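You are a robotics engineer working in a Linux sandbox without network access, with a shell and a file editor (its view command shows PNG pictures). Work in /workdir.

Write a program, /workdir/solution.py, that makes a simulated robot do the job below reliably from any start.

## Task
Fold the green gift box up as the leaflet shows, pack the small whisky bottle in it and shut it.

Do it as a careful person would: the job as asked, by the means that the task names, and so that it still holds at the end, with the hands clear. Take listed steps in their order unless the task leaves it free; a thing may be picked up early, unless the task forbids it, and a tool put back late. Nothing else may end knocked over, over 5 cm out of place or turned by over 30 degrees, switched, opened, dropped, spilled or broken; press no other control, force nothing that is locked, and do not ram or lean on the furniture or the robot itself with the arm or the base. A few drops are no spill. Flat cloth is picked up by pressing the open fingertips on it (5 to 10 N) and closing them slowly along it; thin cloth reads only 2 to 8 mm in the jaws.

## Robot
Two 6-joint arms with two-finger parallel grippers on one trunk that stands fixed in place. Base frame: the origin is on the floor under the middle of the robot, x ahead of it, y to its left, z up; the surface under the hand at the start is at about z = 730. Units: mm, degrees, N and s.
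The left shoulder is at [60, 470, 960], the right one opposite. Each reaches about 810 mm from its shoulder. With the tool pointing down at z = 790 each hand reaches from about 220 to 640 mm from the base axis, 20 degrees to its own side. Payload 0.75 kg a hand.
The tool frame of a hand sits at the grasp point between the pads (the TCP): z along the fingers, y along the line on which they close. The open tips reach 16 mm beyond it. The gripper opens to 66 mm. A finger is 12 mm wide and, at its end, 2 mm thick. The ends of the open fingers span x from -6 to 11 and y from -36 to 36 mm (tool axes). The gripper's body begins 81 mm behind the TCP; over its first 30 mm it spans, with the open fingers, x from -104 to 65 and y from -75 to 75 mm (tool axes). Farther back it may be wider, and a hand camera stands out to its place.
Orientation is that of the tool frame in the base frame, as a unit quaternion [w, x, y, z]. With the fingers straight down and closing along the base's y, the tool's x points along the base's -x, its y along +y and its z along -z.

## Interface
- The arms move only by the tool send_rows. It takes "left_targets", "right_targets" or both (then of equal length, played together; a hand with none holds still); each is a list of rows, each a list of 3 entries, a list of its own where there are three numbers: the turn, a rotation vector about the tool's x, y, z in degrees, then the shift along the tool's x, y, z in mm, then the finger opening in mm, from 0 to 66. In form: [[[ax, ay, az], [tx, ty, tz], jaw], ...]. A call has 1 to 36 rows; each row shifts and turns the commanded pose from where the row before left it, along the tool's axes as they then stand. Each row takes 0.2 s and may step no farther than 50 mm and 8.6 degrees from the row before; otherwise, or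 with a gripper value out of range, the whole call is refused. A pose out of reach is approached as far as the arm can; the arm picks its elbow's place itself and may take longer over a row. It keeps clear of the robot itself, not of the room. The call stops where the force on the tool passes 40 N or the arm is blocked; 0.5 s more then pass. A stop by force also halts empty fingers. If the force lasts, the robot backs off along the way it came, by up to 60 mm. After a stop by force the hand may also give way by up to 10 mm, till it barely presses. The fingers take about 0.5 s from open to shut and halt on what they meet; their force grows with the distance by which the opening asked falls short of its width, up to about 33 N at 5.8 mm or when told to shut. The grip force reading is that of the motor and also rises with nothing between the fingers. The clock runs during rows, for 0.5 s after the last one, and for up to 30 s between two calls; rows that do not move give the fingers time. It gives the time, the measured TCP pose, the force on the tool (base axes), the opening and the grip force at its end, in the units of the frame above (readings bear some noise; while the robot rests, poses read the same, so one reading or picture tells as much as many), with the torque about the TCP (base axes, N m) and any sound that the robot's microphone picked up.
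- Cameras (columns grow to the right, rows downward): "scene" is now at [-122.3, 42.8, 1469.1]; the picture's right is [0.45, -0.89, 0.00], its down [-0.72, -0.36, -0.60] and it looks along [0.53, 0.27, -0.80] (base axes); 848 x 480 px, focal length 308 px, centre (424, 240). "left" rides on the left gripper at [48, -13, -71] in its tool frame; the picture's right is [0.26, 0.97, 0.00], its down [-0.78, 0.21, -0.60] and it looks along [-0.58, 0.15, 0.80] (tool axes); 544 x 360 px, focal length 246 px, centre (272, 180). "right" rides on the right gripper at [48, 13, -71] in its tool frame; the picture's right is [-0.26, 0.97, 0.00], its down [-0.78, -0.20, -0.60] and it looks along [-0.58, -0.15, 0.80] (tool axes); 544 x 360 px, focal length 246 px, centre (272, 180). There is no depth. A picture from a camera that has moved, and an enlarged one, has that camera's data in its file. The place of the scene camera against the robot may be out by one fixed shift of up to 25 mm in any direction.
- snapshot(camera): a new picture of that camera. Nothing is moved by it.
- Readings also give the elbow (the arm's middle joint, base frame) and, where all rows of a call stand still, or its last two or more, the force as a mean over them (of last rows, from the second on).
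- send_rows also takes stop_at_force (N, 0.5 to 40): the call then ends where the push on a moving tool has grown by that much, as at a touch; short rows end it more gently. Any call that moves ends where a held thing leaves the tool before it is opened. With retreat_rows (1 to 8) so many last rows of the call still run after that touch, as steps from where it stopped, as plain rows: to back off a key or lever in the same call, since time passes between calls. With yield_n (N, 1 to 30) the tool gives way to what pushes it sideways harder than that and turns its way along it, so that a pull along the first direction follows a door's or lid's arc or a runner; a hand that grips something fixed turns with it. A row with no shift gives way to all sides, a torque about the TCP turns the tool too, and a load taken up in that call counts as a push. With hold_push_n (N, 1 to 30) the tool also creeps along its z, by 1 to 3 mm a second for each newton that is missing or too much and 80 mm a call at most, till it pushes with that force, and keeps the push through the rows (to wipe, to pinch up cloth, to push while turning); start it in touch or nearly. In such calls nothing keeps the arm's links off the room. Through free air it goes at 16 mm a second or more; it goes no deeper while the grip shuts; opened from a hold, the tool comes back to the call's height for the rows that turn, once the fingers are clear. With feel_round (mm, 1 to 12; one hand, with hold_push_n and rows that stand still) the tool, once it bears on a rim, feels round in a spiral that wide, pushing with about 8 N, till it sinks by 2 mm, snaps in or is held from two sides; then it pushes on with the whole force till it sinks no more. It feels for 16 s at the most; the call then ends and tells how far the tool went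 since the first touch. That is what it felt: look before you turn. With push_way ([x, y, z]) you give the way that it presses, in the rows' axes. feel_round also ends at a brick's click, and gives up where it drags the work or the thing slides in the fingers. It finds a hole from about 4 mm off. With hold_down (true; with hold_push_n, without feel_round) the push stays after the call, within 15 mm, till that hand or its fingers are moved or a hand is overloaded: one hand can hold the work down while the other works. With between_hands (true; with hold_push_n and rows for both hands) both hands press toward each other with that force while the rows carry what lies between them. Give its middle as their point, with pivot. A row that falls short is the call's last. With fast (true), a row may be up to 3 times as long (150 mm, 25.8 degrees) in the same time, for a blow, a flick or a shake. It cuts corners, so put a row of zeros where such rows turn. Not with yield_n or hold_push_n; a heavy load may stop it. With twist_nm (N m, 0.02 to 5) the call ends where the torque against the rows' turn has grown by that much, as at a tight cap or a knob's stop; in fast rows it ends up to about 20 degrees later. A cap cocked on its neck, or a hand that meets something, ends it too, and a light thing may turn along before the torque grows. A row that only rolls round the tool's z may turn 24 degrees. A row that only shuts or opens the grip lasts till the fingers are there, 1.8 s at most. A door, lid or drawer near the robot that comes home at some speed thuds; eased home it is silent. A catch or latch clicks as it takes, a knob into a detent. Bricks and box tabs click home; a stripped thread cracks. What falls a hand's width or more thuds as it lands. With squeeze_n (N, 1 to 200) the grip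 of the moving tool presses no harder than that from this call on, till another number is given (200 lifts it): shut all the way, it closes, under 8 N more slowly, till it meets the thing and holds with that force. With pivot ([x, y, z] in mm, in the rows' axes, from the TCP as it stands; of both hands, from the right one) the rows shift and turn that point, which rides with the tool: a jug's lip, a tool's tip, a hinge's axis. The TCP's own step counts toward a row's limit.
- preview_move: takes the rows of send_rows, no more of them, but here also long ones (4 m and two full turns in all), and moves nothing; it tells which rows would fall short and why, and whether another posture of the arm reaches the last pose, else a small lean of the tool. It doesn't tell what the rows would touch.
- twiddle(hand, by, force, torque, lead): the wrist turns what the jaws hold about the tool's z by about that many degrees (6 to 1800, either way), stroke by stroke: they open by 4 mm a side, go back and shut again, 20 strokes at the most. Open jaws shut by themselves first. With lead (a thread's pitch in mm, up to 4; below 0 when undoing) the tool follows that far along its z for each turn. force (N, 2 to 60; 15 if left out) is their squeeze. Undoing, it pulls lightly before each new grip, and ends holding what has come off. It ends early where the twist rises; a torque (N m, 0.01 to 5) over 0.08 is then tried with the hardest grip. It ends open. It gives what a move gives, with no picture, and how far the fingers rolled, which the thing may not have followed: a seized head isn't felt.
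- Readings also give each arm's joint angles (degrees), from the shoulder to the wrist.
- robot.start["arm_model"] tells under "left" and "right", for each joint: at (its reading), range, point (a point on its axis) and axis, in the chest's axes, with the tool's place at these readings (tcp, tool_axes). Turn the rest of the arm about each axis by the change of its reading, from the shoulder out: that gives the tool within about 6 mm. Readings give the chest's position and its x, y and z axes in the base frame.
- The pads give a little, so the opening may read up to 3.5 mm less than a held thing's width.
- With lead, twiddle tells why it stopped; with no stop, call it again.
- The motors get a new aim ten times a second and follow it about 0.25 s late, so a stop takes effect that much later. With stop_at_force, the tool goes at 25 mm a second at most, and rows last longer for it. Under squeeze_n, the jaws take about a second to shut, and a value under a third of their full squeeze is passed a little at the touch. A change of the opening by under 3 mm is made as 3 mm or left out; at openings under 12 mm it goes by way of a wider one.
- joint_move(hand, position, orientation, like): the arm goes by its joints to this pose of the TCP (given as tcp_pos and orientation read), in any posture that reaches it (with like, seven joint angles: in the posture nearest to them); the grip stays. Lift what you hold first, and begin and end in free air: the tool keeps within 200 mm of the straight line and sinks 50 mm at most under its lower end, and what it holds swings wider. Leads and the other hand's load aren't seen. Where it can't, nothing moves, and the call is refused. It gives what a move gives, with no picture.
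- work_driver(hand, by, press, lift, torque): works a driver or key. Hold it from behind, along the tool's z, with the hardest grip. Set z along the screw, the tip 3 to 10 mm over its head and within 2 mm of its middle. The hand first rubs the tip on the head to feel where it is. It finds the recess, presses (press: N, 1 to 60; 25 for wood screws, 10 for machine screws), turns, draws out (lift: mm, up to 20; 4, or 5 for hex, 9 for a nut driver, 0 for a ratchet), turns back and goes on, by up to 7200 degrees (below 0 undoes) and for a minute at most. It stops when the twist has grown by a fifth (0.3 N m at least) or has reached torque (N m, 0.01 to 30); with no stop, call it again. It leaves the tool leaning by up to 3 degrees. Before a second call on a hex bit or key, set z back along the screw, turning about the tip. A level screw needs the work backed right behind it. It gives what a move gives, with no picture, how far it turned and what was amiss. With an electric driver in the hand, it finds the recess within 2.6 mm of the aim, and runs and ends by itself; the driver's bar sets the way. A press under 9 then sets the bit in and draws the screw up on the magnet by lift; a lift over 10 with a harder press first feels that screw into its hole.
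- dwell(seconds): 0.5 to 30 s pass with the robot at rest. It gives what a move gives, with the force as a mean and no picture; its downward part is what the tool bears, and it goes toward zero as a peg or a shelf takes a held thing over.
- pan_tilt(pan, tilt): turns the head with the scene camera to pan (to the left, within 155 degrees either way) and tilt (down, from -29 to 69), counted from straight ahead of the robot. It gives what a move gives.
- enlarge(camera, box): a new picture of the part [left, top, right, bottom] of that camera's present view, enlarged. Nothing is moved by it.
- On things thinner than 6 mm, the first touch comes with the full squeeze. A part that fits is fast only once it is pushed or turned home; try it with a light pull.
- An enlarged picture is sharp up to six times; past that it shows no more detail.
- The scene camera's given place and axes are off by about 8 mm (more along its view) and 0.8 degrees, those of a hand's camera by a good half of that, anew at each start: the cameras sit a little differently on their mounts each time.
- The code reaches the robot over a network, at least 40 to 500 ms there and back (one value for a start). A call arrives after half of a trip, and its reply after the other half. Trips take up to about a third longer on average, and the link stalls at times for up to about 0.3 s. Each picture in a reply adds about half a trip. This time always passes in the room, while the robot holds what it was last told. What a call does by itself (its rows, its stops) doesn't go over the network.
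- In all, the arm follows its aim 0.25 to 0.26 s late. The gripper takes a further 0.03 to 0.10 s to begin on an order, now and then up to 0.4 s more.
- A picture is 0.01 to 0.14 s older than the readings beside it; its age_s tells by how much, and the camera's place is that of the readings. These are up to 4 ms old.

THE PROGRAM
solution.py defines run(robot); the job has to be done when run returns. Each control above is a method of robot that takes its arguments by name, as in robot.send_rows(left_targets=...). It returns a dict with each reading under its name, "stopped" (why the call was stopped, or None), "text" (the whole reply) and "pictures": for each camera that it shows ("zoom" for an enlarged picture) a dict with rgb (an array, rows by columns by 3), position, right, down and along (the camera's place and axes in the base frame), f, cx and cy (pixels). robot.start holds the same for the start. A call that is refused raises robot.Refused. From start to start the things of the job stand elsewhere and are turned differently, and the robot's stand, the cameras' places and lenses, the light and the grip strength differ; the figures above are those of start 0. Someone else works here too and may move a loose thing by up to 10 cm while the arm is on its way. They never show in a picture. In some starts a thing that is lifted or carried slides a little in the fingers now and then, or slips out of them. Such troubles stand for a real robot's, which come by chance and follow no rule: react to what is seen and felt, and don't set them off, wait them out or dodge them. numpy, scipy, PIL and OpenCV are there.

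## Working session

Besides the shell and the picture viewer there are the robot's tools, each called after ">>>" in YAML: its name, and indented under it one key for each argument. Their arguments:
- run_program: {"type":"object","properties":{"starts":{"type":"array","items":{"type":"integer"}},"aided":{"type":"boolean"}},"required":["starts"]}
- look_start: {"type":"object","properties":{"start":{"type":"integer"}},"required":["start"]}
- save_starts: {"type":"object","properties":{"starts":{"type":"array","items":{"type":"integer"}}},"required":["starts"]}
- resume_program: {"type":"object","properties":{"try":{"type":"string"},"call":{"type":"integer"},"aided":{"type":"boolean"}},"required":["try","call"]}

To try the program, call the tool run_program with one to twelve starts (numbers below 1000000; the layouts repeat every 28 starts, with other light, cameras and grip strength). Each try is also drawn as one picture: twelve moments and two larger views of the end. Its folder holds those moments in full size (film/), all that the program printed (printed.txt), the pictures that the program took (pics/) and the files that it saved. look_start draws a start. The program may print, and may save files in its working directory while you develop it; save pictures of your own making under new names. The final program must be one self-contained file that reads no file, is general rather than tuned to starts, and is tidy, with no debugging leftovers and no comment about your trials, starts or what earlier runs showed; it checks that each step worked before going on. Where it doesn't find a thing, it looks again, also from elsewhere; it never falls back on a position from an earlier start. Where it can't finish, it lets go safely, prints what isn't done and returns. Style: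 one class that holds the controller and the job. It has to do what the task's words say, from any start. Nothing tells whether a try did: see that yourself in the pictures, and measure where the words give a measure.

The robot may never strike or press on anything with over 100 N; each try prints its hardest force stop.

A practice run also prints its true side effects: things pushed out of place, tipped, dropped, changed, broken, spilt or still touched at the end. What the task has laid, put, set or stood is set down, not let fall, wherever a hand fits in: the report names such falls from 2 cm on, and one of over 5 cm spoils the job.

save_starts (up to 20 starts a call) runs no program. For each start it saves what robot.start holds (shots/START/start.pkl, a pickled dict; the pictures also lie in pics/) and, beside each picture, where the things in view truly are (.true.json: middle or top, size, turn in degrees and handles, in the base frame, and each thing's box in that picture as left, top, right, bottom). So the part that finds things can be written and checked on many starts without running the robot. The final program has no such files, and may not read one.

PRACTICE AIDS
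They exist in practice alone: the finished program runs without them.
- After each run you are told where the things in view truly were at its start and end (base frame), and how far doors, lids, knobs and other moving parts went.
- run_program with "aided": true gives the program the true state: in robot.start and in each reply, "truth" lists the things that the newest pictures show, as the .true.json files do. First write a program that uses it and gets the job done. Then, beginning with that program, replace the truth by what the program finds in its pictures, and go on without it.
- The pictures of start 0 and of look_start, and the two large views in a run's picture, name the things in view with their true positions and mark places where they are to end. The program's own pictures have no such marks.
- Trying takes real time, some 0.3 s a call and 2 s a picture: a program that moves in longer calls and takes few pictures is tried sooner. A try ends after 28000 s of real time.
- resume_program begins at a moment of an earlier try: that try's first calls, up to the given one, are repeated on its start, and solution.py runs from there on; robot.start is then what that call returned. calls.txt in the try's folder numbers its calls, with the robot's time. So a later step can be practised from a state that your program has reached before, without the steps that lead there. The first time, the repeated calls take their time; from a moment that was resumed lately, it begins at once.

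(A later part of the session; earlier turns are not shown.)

```bash
cd /workdir && ls runs | tail -12 && wc -l src/* && cat src/35_bottle.py src/60_lid.py src/70_job.py
```

```text
056_start9
057_start2
058_start2
059_start2
060_start28
060_start31
060_start35
060_start42
060_start46
060_start49
060_start50
060_start55
  128 src/00_head.py
  233 src/05_vision.py
  262 src/10_motion.py
  148 src/20_looks.py
  150 src/30_hands.py
   85 src/35_bottle.py
   91 src/40_walls.py
   81 src/50_sides.py
   86 src/60_lid.py
   94 src/70_job.py
    4 src/99_run.py
 1362 total

    # ---------------------------------------------------------------- bottle

    def grasp(self, low, high):
        """Shuts the left hand on the bottle."""
        self.set_jaw("left", 0.)
        self.check_grasp(low, high)

    def check_grasp(self, low, high):
        if not low < self.now["left_grip_width"] < high:
            raise Failed("the bottle is not in the hand")

    def lay_bottle(self):
        """Moves the standing bottle into the open by its cap, takes it anew and lowers it over its bottom edge."""
        hand, heading = "left", -115.
        cap, axes = self.bottle[:3] + 49 * UP, lean(0, wrap(self.bottle[3] - heading, 180.) + heading)
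        self.approach(hand, cap + 65 * UP, axes, 66., cap)
        self.grasp(18, 28)
        foot, ahead = np.array([405, self.place[1] / 2 + 238, TABLE]), lean(90, heading)[:, 2]
        self.play({hand: self.route(hand, dict(position=cap + 7 * UP, speed=3.),
                                    dict(position=foot + 122 * UP, axes=lean(0, heading), speed=15.),
                                    dict(position=foot + 115 * UP, speed=3.))}, carrying=True)
        self.check_grasp(18, 28)
        self.set_jaw(hand, 50.)

        def lowered(angle, jaw):
            axes = lean(50 - angle, heading)
            cap = foot + 13 * ahead + turn(cross(UP, ahead) * angle) @ (123 * UP - 13 * ahead)
            return cap + 6 * axes[:, 2], axes, jaw, np.zeros(3)

        self.go(hand, *lowered(0, 50.)[:3])
        self.settle(hand, within=1.5)
        self.grasp(18, 28)
        self.play({hand: [lowered(angle, 0.) for angle in np.r_[0:88:4, 88, 90, 90]]}, free=False, carrying=True)
        self.set_jaw(hand, 44.)
        self.go(hand, self.arm[hand].goal[0] + 30 * ahead + 90 * UP, free=False, speed=12.)

    def move_bottle(self, goal, heading, *waypoints):
        """Takes the lying bottle across its width and carries it, low, to above `goal`; gives how it lies in the hand."""
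        hand, facing = "left", wrap(self.bottle[3] + 90, 180.) - 90
        grip = np.r_[self.bottle[:2], TABLE + 5] - 14 * lean(90, self.bottle[3])[:, 2]
        self.approach(hand, grip + 110 * UP, lean(0, facing), 66., grip + 32 * UP)
        self.go(hand, grip, speed=6., free=False)
        self.grasp(52, 61)
        heading += self.bottle[3] - facing
        axes, offset = lean(0, heading + facing - self.bottle[3]), -14 * lean(90, heading)[:, 2] - 10 * UP
        legs = [dict(position=point + offset, axes=axes, speed=15.) for point in (*waypoints, goal)]
        self.play({hand: self.route(hand, dict(position=grip + 12 * UP, speed=4.), *legs)}, carrying=True)
        self.check_grasp(52, 61)
        self.bottle = np.r_[goal, heading, 90]

    def set_down(self, middle):
        """Lowers the bottle in the hand till its middle is at this point, and lets go."""
        hand = "left"
        end = self.arm[hand].goal[0] + middle - self.bottle[:3]
        self.play({hand: self.route(hand, dict(position=[*end[:2], self.arm[hand].goal[0][2]], speed=4.),
                                    dict(position=end + 7 * UP, speed=7.), dict(position=end - UP, speed=3.))}, free=False)
        self.set_jaw(hand, 66.)
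        self.bottle[:3] = middle
        self.go(hand, end + 60 * UP, speed=10., free=False)

    def lay_by(self):
        if self.bottle[4] == 0:
            self.lay_bottle()
            self.find_bottle()
        if self.bottle[4]:
            self.move_bottle(self.siding + 12 * UP, -90)
            self.set_down(self.siding)

    def pack_bottle(self):
        self.square_up()
        self.find_bottle()
        if not self.bottle[4]:
            raise Failed("the bottle has been stood up")
        self.move_bottle(self.at(0, -2, 71), self.box[2], self.at(-170, 10, 30), self.at(-160, -2, 71))
        try:
            self.check_held()
        except Failed:
            self.set_down(self.siding)
            raise
        match, pose = fit_bottle([self.look_at_box()], self.bottle)
        if match > BOTTLE_SEEN:
            self.bottle[:3] += self.way(np.clip((pose - self.bottle)[:3] @ self.way(1, 0, 0), -20, 20), 0, 0)
        self.set_down(self.at(0, -2, 15 + CARD))
        self.withdraw("left", (-30, -10, 50))

    # ---------------------------------------------------------------- lid

    def on_lid(self, x, along, out, angle):
        """Point `along` mm from the lid's crease and `out` mm off its outer face."""
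        return self.spot("lid", x, 93 + along, out, {"back": self.crease["back"], "lid": angle})

    def fold_wing(self, hand, holder, gap):
        """Folds a wing in while the other hand holds the lid upright and presses the box on the table through it."""
        side, upright = SIDE[hand], 90 - self.crease["back"]
        grip, axes = self.on_lid(side * 28, 86, -CARD / 2, self.crease["lid"]), self.aimed(35, 90 - side * 90)
        self.pinch(holder, grip, axes, (-side * 55, 0, 78), watch=True)
        self.go(holder, self.on_lid(side * 28, 86, -CARD / 2, upright), push=-12 * UP, speed=5.)
        self.crease["lid"] = upright
        self.check_held()
        sweep = [(26, -12), (26, -1), (26, 7), (23, 15), (18, 21), (11, 26), (3, 27), (-5, 26), (-14, 21)]
        self.fold_flap(hand, self.on_lid(side * 72.6, 58, -CARD / 2, upright), self.way(side, 0, 0), self.way(0, -1, 0),
                       self.aimed(62, 90 + 90 * side), sweep, gap, force=1.5, speed=4.)
        self.crease[f"{hand} wing"] = 87
        self.withdraw(hand, (side * 25, 0, 8), (side * 40, 0, 30))
        self.go(holder, push=-UP)
        self.release(holder, (-side * 20, 0, 30), (-side * 40, 0, 45))

    def fold_tuck(self, peak, back):
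        """Takes the tuck flap by its edge, bends it forward to `peak` and the lid back, so that the bottle can go in."""
        def place(lid, tuck, force=0.):
            point = self.spot("tuck", 28, 218, -CARD / 2, {"back": self.crease["back"], "lid": lid, "tuck": tuck})
            axes = turn(self.way(lid + tuck, 0, 0)) @ self.aimed(np.interp(lid + tuck, [0, 28], [27, 5]), 180)
            return point, axes, 0., force * unit(self.at(28, 51, 20) - point)

        hand, begin = "right", (self.crease["lid"], self.crease["tuck"], 0)
        self.pinch("left", self.at(-78.4, -8, 26), self.aimed(48, 90), (-30, -50, 75), (0, -20, 35), watch=True)
        self.check_held()
        grip, axes = place(*begin)[:2]
        self.pinch(hand, grip, axes, self.local(grip - 60 * axes[:, 2]) - self.local(grip))
        stages = [(begin[0] + 4, 22, 1), (-15, 60, 2.5), (-45, peak - 10, 3.5), (back, peak, 3.5)]
        stages = [begin] + [stage for stage in stages if stage[1] > begin[1] + 8]
        self.play({hand: [place(*entry) for a, b in zip(stages, stages[1:]) for entry in np.linspace(a, b, 7)[1:]]}, free=False)
        rest = .47 * back, .54 * peak, 0
        self.play({hand: [place(*entry) for entry in np.linspace(stages[-1], rest, 9)[1:]]}, free=False)
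        self.crease.update(lid=rest[0], tuck=rest[1])
        self.release(hand, (3, -10, 22), (20, -25, 30))
        self.release("left", (0, -20, 35), (-40, -30, 40))

    def shut_lid(self):
        """Swings the lid down under one finger while the other steers the tuck flap in behind the front wall."""
        def swinging(lid, off=0.):
            """Path entry with the rear finger behind the lid's top."""
            axes = self.aimed(np.interp(lid, [-15, 45], [28, 0]), 180)
            tip = self.on_lid(0, 99.3, 1 + off, lid) + self.way(*turn([max(lid, 0), 0, 0]) @ [0, 0, -13])
            return tip + self.way(0, -28, 0), axes, 56., self.way(0, -1, -1) * max(lid, 0) / 80

        def steering(lid, tuck, force=0., off=0.):
            """Path entry with one fingertip on the lid and the other on the tuck flap."""
            angles = {"back": self.crease["back"], "lid": lid, "tuck": tuck}
            upper, lower = self.on_lid(0, 78, 1, lid), self.spot("tuck", 0, 213, 1.5 + off, angles)
            across = self.local(upper) - self.local(lower)
            axes = turn(self.way(np.degrees(np.arctan2(across[2], across[1])), 0, 0)) @ self.aimed(0, 180)
            push = self.way(*fold(angles)["tuck"][0][:, 2]) * force - np.interp(lid, [57, 70], [1, 3]) * UP
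            return (upper + lower) / 2, axes, np.linalg.norm(across) - 1.5, push

        hand, rest = "right", self.crease["tuck"]
        start, axes, jaw, _ = swinging(self.crease["lid"], 8)
        self.approach(hand, start - 80 * axes[:, 2], axes, jaw, start, watch=True)
        self.play({hand: [swinging(lid) for lid in np.linspace(self.crease["lid"], 54, 16)]}, free=False)
        self.check_followed(hand, "the lid does not come down")
        self.crease["lid"] = 54
        self.check_held()
        self.hold("left", -6, 59, self.aimed(36, -28, 180), jaw=0., force=10., height=0.)
        path = self.line(hand, *steering(57, rest, 0, 4)[:3], speed=6., ease=False)
        self.play({hand: path + [steering(*entry) for entry in np.linspace((58, rest, 0), (62, 112, 1.5), 12)]}, free=False)
        self.check_followed(hand, "the tuck flap does not fold")
        self.play({hand: [steering(lid, np.interp(lid, [68, 78], [112, 104]), 1.5) for lid in range(63, 79, 2)]}, free=False)
        self.check_followed(hand, "the tuck flap does not go in")
        self.bear(hand, -UP)
        _, axes, jaw, push = self.line(hand, push=self.arm[hand].push)[-1]
        tilt, path = np.degrees(np.arccos(-axes[2, 2])), []
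        for f, lid in zip(np.r_[np.linspace(.1, 1, 10), 1, 1, 1, 1], np.r_[np.linspace(77, 83, 10), 86, 89, 91, 92]):
            across = turn([tilt * (1 - f), 0, 0])                   # the front finger rolls off as the rear one presses home
            position = self.on_lid(0, 78 + 8 * f, 1, lid) - self.way(*across[:, 1]) * (jaw + 10 * f) / 2
            path.append((position, turn(self.way(tilt * (1 - f), 0, 0)) @ self.aimed(0, 180), jaw + 10 * f,
                         push * max(1 - 2 * f, 0) + min(2 * f, 1) * (push[2] - (lid - 77) / 5) * UP))
        self.play({hand: path}, free=False)
        self.crease.update(lid=90, tuck=90)
        self.withdraw(hand, (0, -8, 35), (0, -20, 40))
        self.withdraw("left", (-12, 15, 25), (-30, 10, 50))

    # ---------------------------------------------------------------- the job

    def ensure(self, what, step, look, done, tries=4):
        """Repeats a step, which is told the number of the attempt, until a look afterwards shows it done."""
        for attempt in range(tries):
            if done():
                break
            try:
                step(attempt)
            except (Failed, self.robot.Refused) as trouble:
                print(f"{what}: {trouble}")
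                self.let_go()
            look()
        if not done():
            raise Failed(f"{what} did not come right")

    def bring(self, wanted, step, also=(), tries=4):
        """Repeats a step until the creases in `wanted` rest within their ranges; those in `also` are measured with them."""
        def in_place(attempt):
            self.square_up()
            step(attempt)

        ranges = {name: SWEEP[name.split()[-1]] for name in (*wanted, *also)}
        self.ensure(" and ".join(wanted), in_place, lambda: self.locate(ranges, HANDS),
                    lambda: all(low <= self.crease[name] <= high for name, (low, high) in wanted.items()), tries)

    def prepare(self):
        """Measures the robot, lays the bottle by and slides the blank to where both hands can work on it."""
        self.call("pan_tilt", pan=-5, tilt=55)
        self.stand_aside(*HANDS)
        self.locate()
        self.calibrate(190)
        self.find_bottle()
        self.place = work_spot(self.overview, self.bottle)
        self.siding = np.array([550, max(self.place[1] + 228, 150), TABLE + 15])
        self.ensure("laying the bottle by", lambda _: self.lay_by(), self.find_bottle,
                    lambda: self.bottle[4] and np.linalg.norm(self.bottle[:3] - self.siding) < 20)
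        self.stand_aside("left")
        self.locate()
        self.square_up(7.)
        self.stand_aside(*HANDS)
        self.locate()
        self.calibrate(110)

    def raise_walls(self):
        self.bring({"front": SQUARE}, lambda n: self.fold_front(min(165 + 2 * n, 170)), ["left front ear", "right front ear"], tries=7)
        self.bring({"back": (28, 110)}, lambda _: self.lift_back(), ["lid", "front"])
        self.bring({"back": (90, 106)}, lambda n: self.bend_back(171 + 2 * n), ["lid", "front", "left back ear", "right back ear"])

    def fold_all_ears(self):
        self.place = np.array([EASY_PLACE[0], self.place[1]])
        for hand, holder in HANDS[::-1], HANDS:
            self.bring({f"{hand} {wall} ear": SQUARE for wall in ("front", "back")},
                       lambda n: self.fold_ears(hand, holder, 10. - 2 * n), ["front", "back"])

    def roll_sides(self):
        for hand, holder in HANDS[::-1], HANDS:
            names = [f"{hand} {name}" for name in ("outer", "top", "inner")]
            self.ensure(f"the {hand} side wall", lambda _: self.roll_side(hand, holder),
                        lambda: self.locate({name: SWEEP[name.split()[-1]] for name in names}, HANDS),
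                        lambda: hand in self.latched and self.crease[names[0]] > 78)
            self.crease.update(dict.fromkeys(names + [f"{hand} front ear", f"{hand} back ear", "front", "back"], 90))

    def fold_lid_flaps(self):
        self.place[1] = min(EASY_PLACE[1], EASY_PLACE[1] + self.place[1] / 4)
        self.locate({"lid": SWEEP["lid"]}, HANDS)
        for hand, holder in HANDS[::-1], HANDS:
            self.bring({f"{hand} wing": (84, 104)}, lambda n: self.fold_wing(hand, holder, 4.5 - n), ["lid"])
        self.bring({"lid": (-55, -22), "tuck": (42, 80)}, lambda n: self.fold_tuck(106 + 4 * n, -70))

    def pack(self):
        def look():
            self.locate()
            match, self.bottle = fit_bottle([self.seen], np.r_[self.at(0, 0, 15 + CARD), self.bottle[3], 90])
            self.packed = match > BOTTLE_SEEN and (np.abs(self.local(self.bottle[:3])[:2]) < [9, 22]).all()

        self.ensure("packing the bottle", lambda _: self.pack_bottle(), look, lambda: self.packed)

    def shut(self):
        self.bring({"lid": (85, 100)}, lambda _: self.shut_lid(), ["tuck"])

    def run(self):
        steps = {"make room": self.prepare, "raise the front and back walls": self.raise_walls,
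                 "fold the ears in": self.fold_all_ears, "roll the side walls in": self.roll_sides,
                 "fold the wings and the tuck flap": self.fold_lid_flaps, "pack the bottle": self.pack, "shut the lid": self.shut}
        try:
            for name in list(steps):
                steps[name]()
                del steps[name]
            print("The box is folded, packed and shut.")
        except (Failed, self.robot.Refused) as trouble:
            print(f"Stopped: {trouble}. Not done: {', '.join(steps)}.")
            self.let_go()
```

```bash
cd /workdir && cat ov; ./ov 060 | head -150
```

```text
#!/bin/bash
# overview of a run: ./ov 060
for d in /workdir/runs/$1_start*; do echo "--- ${d##*/}: $(grep -E "==|END|^[a-z].*: |!! stopped|thud" $d/log.txt | sed -E 's/ == / /; s/placing the box/pl/; s/laying the bottle by/lay/; s/ front ear and (left|right) back ear/ ears/; s/the (left|right) side wall/\1 side/; s/packing the bottle/pack/; s/\{.*//' | cut -c1-150 | paste -sd';')"; done
--- 060_start28: #36 lay 0;#66 pl 0;#78 pl 1;#95 pl 2;#139 front 0;#167 back 0;#190 back 0;#220 right ears 0;#251 left ears 0;#251 pl 0;#292 right side 0;#319 left side 0;#347 right wing 0;#370 left wing 0;#397 lid and tuck 0;#422 pack 0;pack: the bottle is not in the hand;#434 pack 1;#452 lid 0;END OK 481 t 1045.4 
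--- 060_start31: #36 lay 0;#64 pl 0;#75 pl 1;#93 pl 2;#109 pl 3;#153 front 0;#187 back 0;#212 back 0;#237 right ears 0;#265 left ears 0;#265 pl 0;#302 right side 0;#326 left side 0;#352 right wing 0;#352 pl 0;#389 left wing 0;#411 lid and tuck 0;#432 pack 0;#449 lid 0;lid: the tuck flap does not fold;#467 lid 1;#467 pl 0;lid: the right hand cannot reach [362.  22. 822.];#500 lid 2;lid: the right hand cannot reach [349.  17. 823.];#519 lid 3;#519 pl 0;END OK 560 t 1141.8 
--- 060_start35: #33 lay 0;#65 pl 0;#77 pl 1;#96 pl 2;#112 pl 3;#161 front 0;#187 back 0;#212 back 0;#240 right ears 0;#267 left ears 0;#297 right side 0;#320 left side 0;#346 right wing 0;#346 pl 0;#384 left wing 0;#408 lid and tuck 0;#427 pack 0;pack: the bottle is not in the hand;#441 pack 1;pack: the left hand cannot reach [559. 104. 845.];#449 pack 2;pack: the left hand cannot reach [559. 104. 845.];#457 pack 3;pack: the left hand cannot reach [559. 104. 845.];END FAILED pack pack did not come right
--- 060_start42: #36 lay 0;#64 pl 0;#73 pl 1;#89 pl 2;#104 pl 3;#148 front 0;#176 back 0;#203 back 0;#233 right ears 0;#265 left ears 0;#293 right side 0;#318 left side 0;#318 pl 0;#357 right wing 0;#357 pl 0;#395 left wing 0;#418 lid and tuck 0;#437 pack 0;#437 pl 0;#468 lid 0;lid: the box has moved under the hand;#483 lid 1;END OK 512 t 1023.0 
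--- 060_start46: #33 lay 0;#65 pl 0;#83 pl 1;#128 front 0;#150 back 0;#176 back 0;#200 right ears 0;#230 left ears 0;#258 right side 0;#281 left side 0;#281 pl 0;#315 right wing 0;#315 pl 0;#352 left wing 0;#375 lid and tuck 0;#399 pack 0;#399 pl 0;#432 lid 0;END OK 460 t 1010.8 
--- 060_start49: #33 lay 0;#61 pl 0;#73 pl 1;#89 pl 2;#98 pl 3;#141 front 0;#165 back 0;#187 back 0;#210 right ears 0;#210 pl 0;#246 left ears 0;#272 right side 0;#296 left side 0;#322 right wing 0;#322 pl 0;#357 left wing 0;#380 lid and tuck 0;#401 pack 0;#418 lid 0;#418 pl 0;lid: the left hand cannot reach [446. -16. 735.];#448 lid 1;END OK 471 t 1029.4 
--- 060_start50: #36 lay 0;#67 pl 0;#77 pl 1;#99 pl 2;#115 pl 3;#131 pl 4;#175 front 0;#200 back 0;#223 back 0;#251 right ears 0;#251 pl 0;#290 left ears 0;#317 right side 0;#341 left side 0;#368 right wing 0;#368 pl 0;#401 left wing 0;#423 lid and tuck 0;#446 pack 0;#463 lid 0;END OK 489 t 1084.7 
--- 060_start55: #36 lay 0;lay: the bottle is not in the hand;#61 lay 1;#76 pl 0;#88 pl 1;#106 pl 2;#123 pl 3;#165 front 0;  !! stopped 178 stopped in row 26 (right hand): the force on the tool passed its limit at 40 N (the readings are from after the stop); the commanded ;front: stopped in row 26 (right hand): the force on the tool passed its limit at 40 N (the readings are from after the stop); the commanded pose is no;#187 front 1;front: the finger has slid over the front wall;#210 front 2;#210 pl 0;#265 back 0;#295 back 0;#321 right ears 0;#321 pl 0;#363 left ears 0;#393 right side 0;#415 left side 0;#441 right wing 0;#441 pl 0;#478 left wing 0;#498 lid and tuck 0;#517 pack 0;#517 pl 0;#546 lid 0;lid: the tuck flap does not fold;#567 lid 1;#567 pl 0;END OK 610 t 1189.5 
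```

```bash
cd /workdir && cat src/00_head.py src/10_motion.py
```

```text
"""Folds the green roll-end gift box, lays the whisky bottle in it and shuts the lid.

Lengths are in mm, angles in degrees. The box frame has its origin in the middle of the box's floor at table height,
X along the long side, Y toward the lid and Z up. A hand's pose is that of the point between its fingertips.
"""
import re
from contextlib import suppress
from itertools import product
from types import SimpleNamespace

import cv2
import numpy as np
from scipy.optimize import least_squares, minimize
from scipy.spatial.transform import Rotation

HANDS = ("left", "right")
SIDE = {"left": -1, "right": 1}                          # sign of a hand's own side along the box's X
UP = np.array([0., 0., 1.])
TABLE = 730.
CARD = 1.6
EASY_PLACE = (388., 12.)                                 # where both hands reach all round the box
TIP = 16.                                                # the fingertips reach this far beyond the TCP
HULL = np.array([(0, 0, 0), (-104, 0, -112), (65, 0, -85)] + [(x, y, -97) for x in (-32, 32) for y in (-75, 75)])
JOINTS = [0, 1, 3, 4, 5, 6]                              # entries of a joint reading that move
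FRICTION = np.array([.3, 1.4, .41, .12, .09, .3])        # degrees that a joint trails; the shoulder's lift per m of lever
SAG = np.array([0., 2.67, 1.23, 0., 1.6, 0.])            # degrees that a joint sags per m of the hand's lever
GIVE = np.array([.8, .216, .25, 3., 1.5, 5.])            # degrees that a joint yields per N m

# How far the readings may be out: an arm's six joints, its camera's place and turn, its base; the scene camera's.
ERROR_SPREAD = {**dict.fromkeys(HANDS, np.array([2, .5, .5, 4, 2.5, 2.5, 4, 4, 4, .4, .4, .4, 3, 3, 2])),
                "scene": np.array([16, 16, 16, .6, .6, .6])}
WOOD = np.array([-.2, .37])                              # usual log(green / red) and log(green / blue) of the table
EDGE_NOISE = 1.5                                         # pixels
BOTTLE_SEEN = .06                                        # least product of the whisky's and the cap's match
GRID = 3.
GROUND = np.stack(np.meshgrid(np.arange(150, 820, GRID), np.arange(-510, 511, GRID), [TABLE], indexing="ij"), -1)[:, :, 0]

# Rough outline of the flat blank.
OUTLINE = np.array([(0, -81), (11, -92), (100, -90), (124, -75), (124, -48), (167, -45), (167, 45), (124, 48), (124, 75),
                    (100, 90), (78, 94), (105, 135), (105, 175), (68, 190), (65, 216), (46, 228)])
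OUTLINE = np.float32([*OUTLINE, *OUTLINE[::-1] * [-1, 1]])

# Panels of the blank: the panel that each hangs on, the middle of its crease, and its outline when flat.
PANELS = {
    "floor": (None, (0, 0), [(80.8, -51), (80.8, 51)]),
    "front": ("floor", (0, -51), [(0, -81.4), (7.8, -84.6), (11, -92.4), (78.4, -92.4), (78.4, -51)]),
    "back": ("floor", (0, 51), [(78.4, 51), (78.4, 93)]),
    "lid": ("back", (0, 93), [(72.6, 93), (72.6, 192.3)]),
    "tuck": ("lid", (0, 192.3), [(67.8, 192.3), (67.8, 206), (65.5, 216), (57, 225.5), (46, 228.7)])}
PANELS = {name: (parent, crease, half + [(-x, y) for x, y in half[::-1] if x])
          for name, (parent, crease, half) in PANELS.items()}
PANELS.update({
    f"{hand} {name}": (parent.format(hand), (side * crease[0], crease[1]), [(side * x, y) for x, y in outline[::side]])
    for hand, side in SIDE.items() for name, (parent, crease, outline) in {
        "front ear": ("front", (78.4, -72.5), [(78.4, -91), (100.5, -89.5), (124.5, -75), (124.5, -56), (121, -52.5),
                                               (78.4, -52.5)]),
        "back ear": ("back", (78.4, 72.5), [(78.4, 52.5), (121, 52.5), (124.5, 56), (124.5, 75), (100.5, 89.5),
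                                            (78.4, 91)]),
        "outer": ("floor", (80.8, 0), [(80.8, -51), (122.8, -51), (122.8, 51), (80.8, 51)]),
        "top": ("{} outer", (122.8, 0), [(122.8, -48.5), (127.7, -48.2), (127.7, 48.2), (122.8, 48.5)]),
        "inner": ("{} top", (127.7, 0), [(127.7, -48.2), (167, -45.5), (167, 45.5), (127.7, 48.2)]),
        "wing": ("lid", (72.6, 142), [(72.6, 95), (81, 98), (90.5, 108), (105.3, 135.5), (105.3, 175.5),
                                      (72.6, 187)])}.items()})
CREASES = list(PANELS)[1:]
SQUARE = (80, 104)                                       # a crease that rests between these angles counts as folded
SWEEP = {"front": (0, 120), "back": (0, 120), "ear": (-60, 110), "outer": (0, 100), "top": (0, 100), "inner": (0, 100),
         "wing": (-20, 96), "lid": (-60, 95), "tuck": (-10, 110)}

# The whisky and the cap, as rings round the bottle's middle: x through its thickness, y across its width, z to the cap.
RING = np.array([(np.cos(a), np.sin(a)) for a in np.radians(np.arange(7.5, 360, 15))])
WHISKY = np.array([(*point, z) for z, half in ((-63, (12.5, 27)), (12, (12.5, 27)), (22, (12, 22)))
                   for point in np.sign(RING) * np.abs(RING) ** .55 * half])
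CAP = np.array([(*point, z) for z in (47.5, 66) for point in 12 * RING])


class Failed(Exception):
    """A step could not be done."""


def unit(v):
    v = np.asarray(v, float)
    return v / np.maximum(np.linalg.norm(v, axis=-1, keepdims=True), 1e-9)


def turn(vector):
    """Rotation matrix of a rotation vector in degrees."""
    return cv2.Rodrigues(np.radians(np.asarray(vector, float)))[0]


def turn_of(matrix):
    """Rotation vector in degrees of a rotation matrix."""
    return np.degrees(Rotation.from_matrix(matrix).as_rotvec())


def nearest_rotation(matrix):
    u, _, vt = np.linalg.svd(matrix)
    return u @ vt


def cross(a, b):
    return a[..., [1, 2, 0]] * b[..., [2, 0, 1]] - a[..., [2, 0, 1]] * b[..., [1, 2, 0]]


def lean(tilt, heading, roll=0.):
    """Tool axes with the fingers `tilt` off straight down toward `heading`; at roll 0 the hand camera is underneath."""
    return turn([0, 0, heading]) @ turn([0, 180 - tilt, 0]) @ turn([0, 0, roll])


DRAG = {hand: lean(25, 85 * side) for hand, side in SIDE.items()}      # tool axes for sliding the blank


def wrap(angle, period=360.):
    return (angle + period / 2) % period - period / 2


def fold(angles):
    """Turn and shift that take each panel from the flat blank to its place at these crease angles."""
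    places = {}
    for name, (parent, (x, y), _) in PANELS.items():
        rot, shift = places.get(parent, (np.eye(3), np.zeros(3)))
        if parent:
            crease, outward = np.array([x, y, CARD / 2]), np.array([np.sign(x), 0 if x else np.sign(y), 0])
            bend = turn(cross(outward, UP) * angles.get(name, 0.))
            rot, shift = rot @ bend, shift + rot @ (crease - bend @ crease)
        places[name] = rot, shift
    return places


class GiftBoxJob:
    """Controller for the two arms and the steps of the job."""

    def __init__(self, robot):
        self.robot = robot
        self.now = dict(robot.start)
        self.arm = {hand: self.new_arm(hand, robot.start["arm_model"][hand]) for hand in HANDS}
        for hand, arm in self.arm.items():
            arm.sent = self.reading(hand)
            arm.q = self.joints(hand)
            arm.goal = self.pose(hand)
            view, (tip, tool) = view_of(robot.start["pictures"][hand]), arm.sent
            arm.lens = (view.position - tip) @ tool, tool.T @ view.axes
        self.errors = {source: np.zeros(len(spread)) for source, spread in ERROR_SPREAD.items()}
        self.sightings = []
        self.box = self.bottle = self.place = self.siding = self.overview = self.seen = None
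        self.crease = dict.fromkeys(CREASES, 0.)
        self.clicks, self.latched, self.packed = 0, set(), False

    # ---------------------------------------------------------------- kinematics

    def new_arm(self, hand, model):
        chest = np.array(self.now["chest position"], float)
        axes = nearest_rotation(np.array(model["tool_axes"]).T)
        return SimpleNamespace(
            zero=np.array(model["at"])[JOINTS], limits=np.array(model["range"])[JOINTS],
            points=np.array(model["point"])[JOINTS] + chest, axes=unit(np.array(model["axis"])[JOINTS]),
            tip=np.array(model["tcp"]) + chest + TIP * axes[:, 2], tool=axes,
            offset=np.zeros(6), shift=np.zeros(3), way=np.zeros(6), doubt=2.,
            jaw=float(self.now[hand + "_grip_width"]), push=np.zeros(3))

    def chain(self, hand, q):
        """Fingertip, tool axes, and the joints' points and axes at the joint angles q."""
        arm = self.arm[hand]
        rot, shift, points, axes = np.eye(3), np.zeros(3), np.empty((6, 3)), np.empty((6, 3))
        for j in range(6):
            points[j], axes[j] = rot @ arm.points[j] + shift, rot @ arm.axes[j]
            rot = rot @ turn(arm.axes[j] * (q[j] - arm.zero[j]))
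            shift = points[j] - rot @ arm.points[j]
        return rot @ arm.tip + shift, rot @ arm.tool, points, axes

    def solve(self, hand, position, axes, q):
        """Joint angles near q that reach a pose, and the miss in mm."""
        low, high = self.arm[hand].limits.T
        for _ in range(50):
            tip, tool, points, spins = self.chain(hand, q)
            miss = np.r_[position - tip, 200 * cv2.Rodrigues(axes @ tool.T)[0].ravel()]
            if np.abs(miss).max() < .03:
                break
            jacobian = np.c_[cross(spins, tip - points), 200 * spins].T
            step = np.degrees(np.linalg.solve(jacobian.T @ jacobian + 16 * np.eye(6), jacobian.T @ miss))
            q = np.clip(q + step / max(1, np.abs(step).max() / 20), low, high)
        return q, np.abs(miss).max()

    def posture(self, hand, position, axes):
        """Joint angles that reach a pose with the elbow up and the wrist bent forward, or None."""
        arm, side = self.arm[hand], SIDE[hand]
        wrist = position - 216 * axes[:, 2] - arm.points[1]
        bend = np.degrees(np.arccos(min(np.linalg.norm(wrist) / 606, .98)))
        sink = np.degrees(np.arctan2(-wrist[2], np.hypot(*wrist[:2])))
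        q = np.array([side * np.degrees(np.arctan2(wrist[1], wrist[0])), 78.8 + sink - bend, 11.2 + 2 * bend, 0, 0, 0])
        along = axes[:, 2] @ self.chain(hand, q)[1]
        q[3:5] = np.degrees([side * np.arctan2(along[1], along[0]), np.arccos(np.clip(along[2], -1, 1))])
        q[5] = side * turn_of(self.chain(hand, q)[1].T @ axes)[2]
        q, miss = self.solve(hand, position, axes, np.clip(q, *arm.limits.T))
        return q if miss < 1 and (np.abs(q[[3, 5]]) < 172).all() else None

    def roomy(self, hand, position, axes):
        """Whether a pose can be reached with some play left in every joint."""
        q, arm = self.posture(hand, position, axes), self.arm[hand]
        return (q is not None and (q > arm.limits[:, 0] + 3).all() and (q < arm.limits[:, 1] - 3).all() and abs(q[4]) > 12
                and np.linalg.norm(position - 216 * axes[:, 2] - arm.points[1]) < 588)

    def within_reach(self, hand, position, axes):
        """The position, drawn toward the middle of the hand's range as far as is needed; None if that does not help."""
        places = np.linspace(position, [370, -150 * SIDE[hand], position[2]], 11)
        return next((place for place in places if place[0] > 300 and self.roomy(hand, place, axes)), None)

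    def reading(self, hand):
        """Fingertip pose as the motors tell it."""
        w, x, y, z = self.now[hand + "_orientation"]
        axes = Rotation.from_quat([x, y, z, w]).as_matrix()
        return np.array(self.now[hand + "_tcp_pos"]) + TIP * axes[:, 2], axes

    def joints(self, hand):
        return self.solve(hand, *self.reading(hand), np.array(self.now[hand + "_joint angles"])[JOINTS])[0]

    def pose(self, hand):
        """Fingertip pose with the arm's errors taken into account."""
        tip, tool = self.chain(hand, self.joints(hand) + self.arm[hand].offset)[:2]
        return tip + self.arm[hand].shift, tool

    # ---------------------------------------------------------------- motion

    def call(self, control, **arguments):
        reply = getattr(self.robot, control)(**arguments)
        self.now.update(reply)
        self.clicks += bool(re.search(r"heard:.*click", reply["text"]))
        return reply

    def command(self, hand, q, push=np.zeros(3)):
        """Pose to command for the joint angles q: it leads each joint by its friction, its sag and the push asked for."""
        arm = self.arm[hand]
        tip, tool, points, spins = self.chain(hand, q)
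        levers = cross(spins, tip - 100 * tool[:, 2] - points)[:, 2] / 1000
        lead = arm.way * FRICTION * [1, abs(levers[1]), 1, 1, 1, 1] + SAG * levers
        lead += GIVE * (cross(spins, tip - points) @ push) / 1000
        return self.chain(hand, np.clip(q + lead, *(arm.limits + [.3, -.3]).T))[:2]

    def learn(self, hand):
        """The robot does not tell the pose that it was last commanded; where a free hand has come to rest shows it."""
        arm = self.arm[hand]
        (sent, sent_axes), (seen, seen_axes) = arm.sent, self.command(hand, self.joints(hand))
        gain = arm.doubt / (arm.doubt + 1) * min(1, (2 + 5 * arm.doubt) / np.linalg.norm(seen - sent + 1e-6))
        arm.sent = sent + gain * (seen - sent), turn(gain * turn_of(seen_axes @ sent_axes.T)) @ sent_axes
        arm.doubt = (1 - gain) * arm.doubt + .08

    def row(self, hand, position, axes, jaw, push):
        """Rows that bring a hand to a pose."""
        arm = self.arm[hand]
        q, miss = self.solve(hand, position - arm.shift, axes, arm.q + arm.offset)
        if miss > 5:
            raise Failed(f"the {hand} hand cannot reach {np.round(position)}")
        q = q - arm.offset
        moves = np.abs(q - arm.q) > .04
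        arm.way = np.where(moves, np.sign(q - arm.q), arm.way)
        arm.q = np.where(moves, q, arm.q)
        (aim, aim_axes), (sent, sent_axes) = self.command(hand, q, push), arm.sent
        shift = aim - TIP * aim_axes[:, 2] - (sent - TIP * sent_axes[:, 2])
        spin = turn_of(sent_axes.T @ aim_axes)
        count = int(max(np.linalg.norm(shift) // 49.5, np.linalg.norm(spin) // 8.5)) + 1
        arm.sent, arm.goal, arm.jaw, arm.push = (aim, aim_axes), (position, axes), jaw, push
        return [[(spin / count).tolist(), ((sent_axes @ turn(spin * k / count)).T @ shift / count).tolist(), float(jaw)]
                for k in range(count)]

    def rows(self, paths):
        """Rows of equal number for the hands' paths, and for each row the number of its path entry."""
        rows, entries = {hand: [] for hand in paths}, []
        before = {hand: SimpleNamespace(**vars(self.arm[hand])) for hand in paths}
        for k in range(max(map(len, paths.values()))):
            for hand, path in paths.items():
                try:
                    rows[hand] += self.row(hand, *path[k]) if k < len(path) else []
                except Failed:
                    self.arm.update(before)
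                    raise
            entries += [k] * (max(map(len, rows.values())) - len(entries))
            for hand, own in rows.items():
                own += [[[0, 0, 0], [0, 0, 0], self.arm[hand].jaw]] * (len(entries) - len(own))
        return rows, entries

    def play(self, paths, free=True, carrying=False, **options):
        """Runs lists of (position, axes, jaw, push), one entry a row, for one hand or for both together.

        A `free` hand ends touching nothing."""
        for hand in paths:
            if not self.arm[hand].push.any():
                self.arm[hand].q = self.joints(hand)
        rows, entries = self.rows(paths)
        for k in range(0, len(entries), 36):
            targets = {hand + "_targets": own[k:k + 36] for hand, own in rows.items()}
            stopped = self.call("send_rows", **targets, **options)["stopped"]
            for hand in re.findall(r"(left|right) hand out of reach", self.now["text"]):
                self.arm[hand].doubt = 9.
            if stopped:
                for hand in paths:
                    arm = self.arm[hand]
                    arm.sent, arm.goal, arm.push, arm.doubt = self.reading(hand), self.pose(hand), np.zeros(3), 9.
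                number = re.search(r"row (\d+)", stopped)
                if carrying or not number or "left the tool" not in stopped:
                    raise Failed(stopped)
                rest = entries[min(k + int(number[1]), len(entries) - 1)]      # card has snapped out of a pinch: go on
                return self.play({hand: path[rest:] or path[-1:] for hand, path in paths.items()}, False, **options)
        for hand in paths:
            if free and not carrying and not self.arm[hand].push.any():
                self.learn(hand)

    def line(self, start, position=None, axes=None, jaw=None, push=None, speed=25., spin=6., ease=True):
        """Path from a path entry (or a hand's present goal) to a pose, at `speed` mm and `spin` degrees a row."""
        if isinstance(start, str):
            arm = self.arm[start]
            start = (*arm.goal, arm.jaw, arm.push)
        old, old_axes, old_jaw, old_push = start
        new = old if position is None else np.asarray(position, float)
        rotation = np.zeros(3) if axes is None else turn_of(old_axes.T @ axes)
        push = np.zeros(3) if push is None else np.asarray(push, float)
        rows = max(np.linalg.norm(new - old) / speed, np.linalg.norm(rotation) / spin,
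                   np.linalg.norm(push - old_push) / 4, 1)
        parts = np.linspace(0, 1, int(np.ceil(rows)) + 1)[1:]
        if ease and np.linalg.norm(new - old) * parts[0] > 6:
            parts = np.r_[parts[:-1], 1 - .45 * parts[0], 1 - .15 * parts[0], 1]
        return [(old + f * (new - old), old_axes @ turn(f * rotation), old_jaw if jaw is None else jaw,
                 old_push + f * (push - old_push)) for f in parts]

    def swing(self, hand, position, axes, jaw=None):
        """Path through free air along which the joints turn evenly, so that the wrist never meets its stops."""
        arm = self.arm[hand]
        begin, end = self.joints(hand) + arm.offset, self.posture(hand, position, axes)
        if end is None:
            raise Failed(f"the {hand} hand cannot reach {np.round(position)}")
        count = int(max(np.abs(end - begin).max() / 7, np.linalg.norm(position - arm.goal[0]) / 35)) + 1
        parts = np.r_[np.arange(1, count) / count, 1 - .45 / count, 1 - .15 / count, 1]
        path, first, last = [], arm.goal[0][2] + (HULL @ arm.goal[1][2]).min(), position[2] + (HULL @ axes[2]).min()
        for f in parts:
            tip, tool = self.chain(hand, begin + f * (end - begin))[:2]
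            tip[2] = max(tip[2], first + f * (last - first) - (HULL @ tool[2]).min())
            path.append((tip, tool, arm.jaw if jaw is None else jaw, np.zeros(3)))
        return path

    def route(self, hand, *legs):
        """Path through several legs, each a dict of the arguments of line()."""
        path = []
        for k, leg in enumerate(legs):
            path += self.line(path[-1] if path else hand, **{"ease": k == len(legs) - 1, **leg})
        return path

    def go(self, hand, position=None, axes=None, jaw=None, free=True, **how):
        self.play({hand: self.line(hand, position, axes, jaw, **how)}, free)

    def miss(self, hand):
        return self.pose(hand)[0] - self.arm[hand].goal[0]

    def compliance(self, hand):
        """How far a hand yields to a force, in mm per N."""
        arm = self.arm[hand]
        tip, _, points, spins = self.chain(hand, arm.q + arm.offset)
        levers = cross(spins, tip - points)
        return levers.T * np.radians(GIVE) @ levers / 1000

    def effort(self, hand):
        """Force with which a hand bears on what it touches, from the push asked for and from how far it falls short."""
        return self.arm[hand].push - np.linalg.solve(self.compliance(hand), self.miss(hand))

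    def settle(self, *hands, within=1.2):
        """Corrects free hands until they stand on their goals."""
        for _ in range(4):
            off = [hand for hand in hands if np.linalg.norm(self.miss(hand)) > within]
            if not off:
                return
            self.play({hand: self.line(hand) for hand in off})

    # ---------------------------------------------------------------- box frame

    def at(self, x, y, z):
        """Point of the box frame in the base frame."""
        return self.way(x, y, z) + [self.box[0], self.box[1], TABLE]

    def local(self, point):
        return (np.asarray(point) - self.at(0, 0, 0)) @ turn([0, 0, self.box[2]])

    def way(self, x, y, z):
        """Direction of the box frame in the base frame."""
        return turn([0, 0, self.box[2]]) @ [x, y, z]

    def spot(self, panel, x, y, out, angles):
        """Base-frame place of the flat blank's point (x, y), `out` mm off the panel's outer face, at these angles."""
        rot, shift = fold(angles)[panel]
        return self.at(*(rot @ [x, y, -out] + shift))

    def aimed(self, tilt, heading, roll=0.):
        """lean() with the heading counted from the box's X."""
        return lean(tilt, heading + self.box[2], roll)
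```

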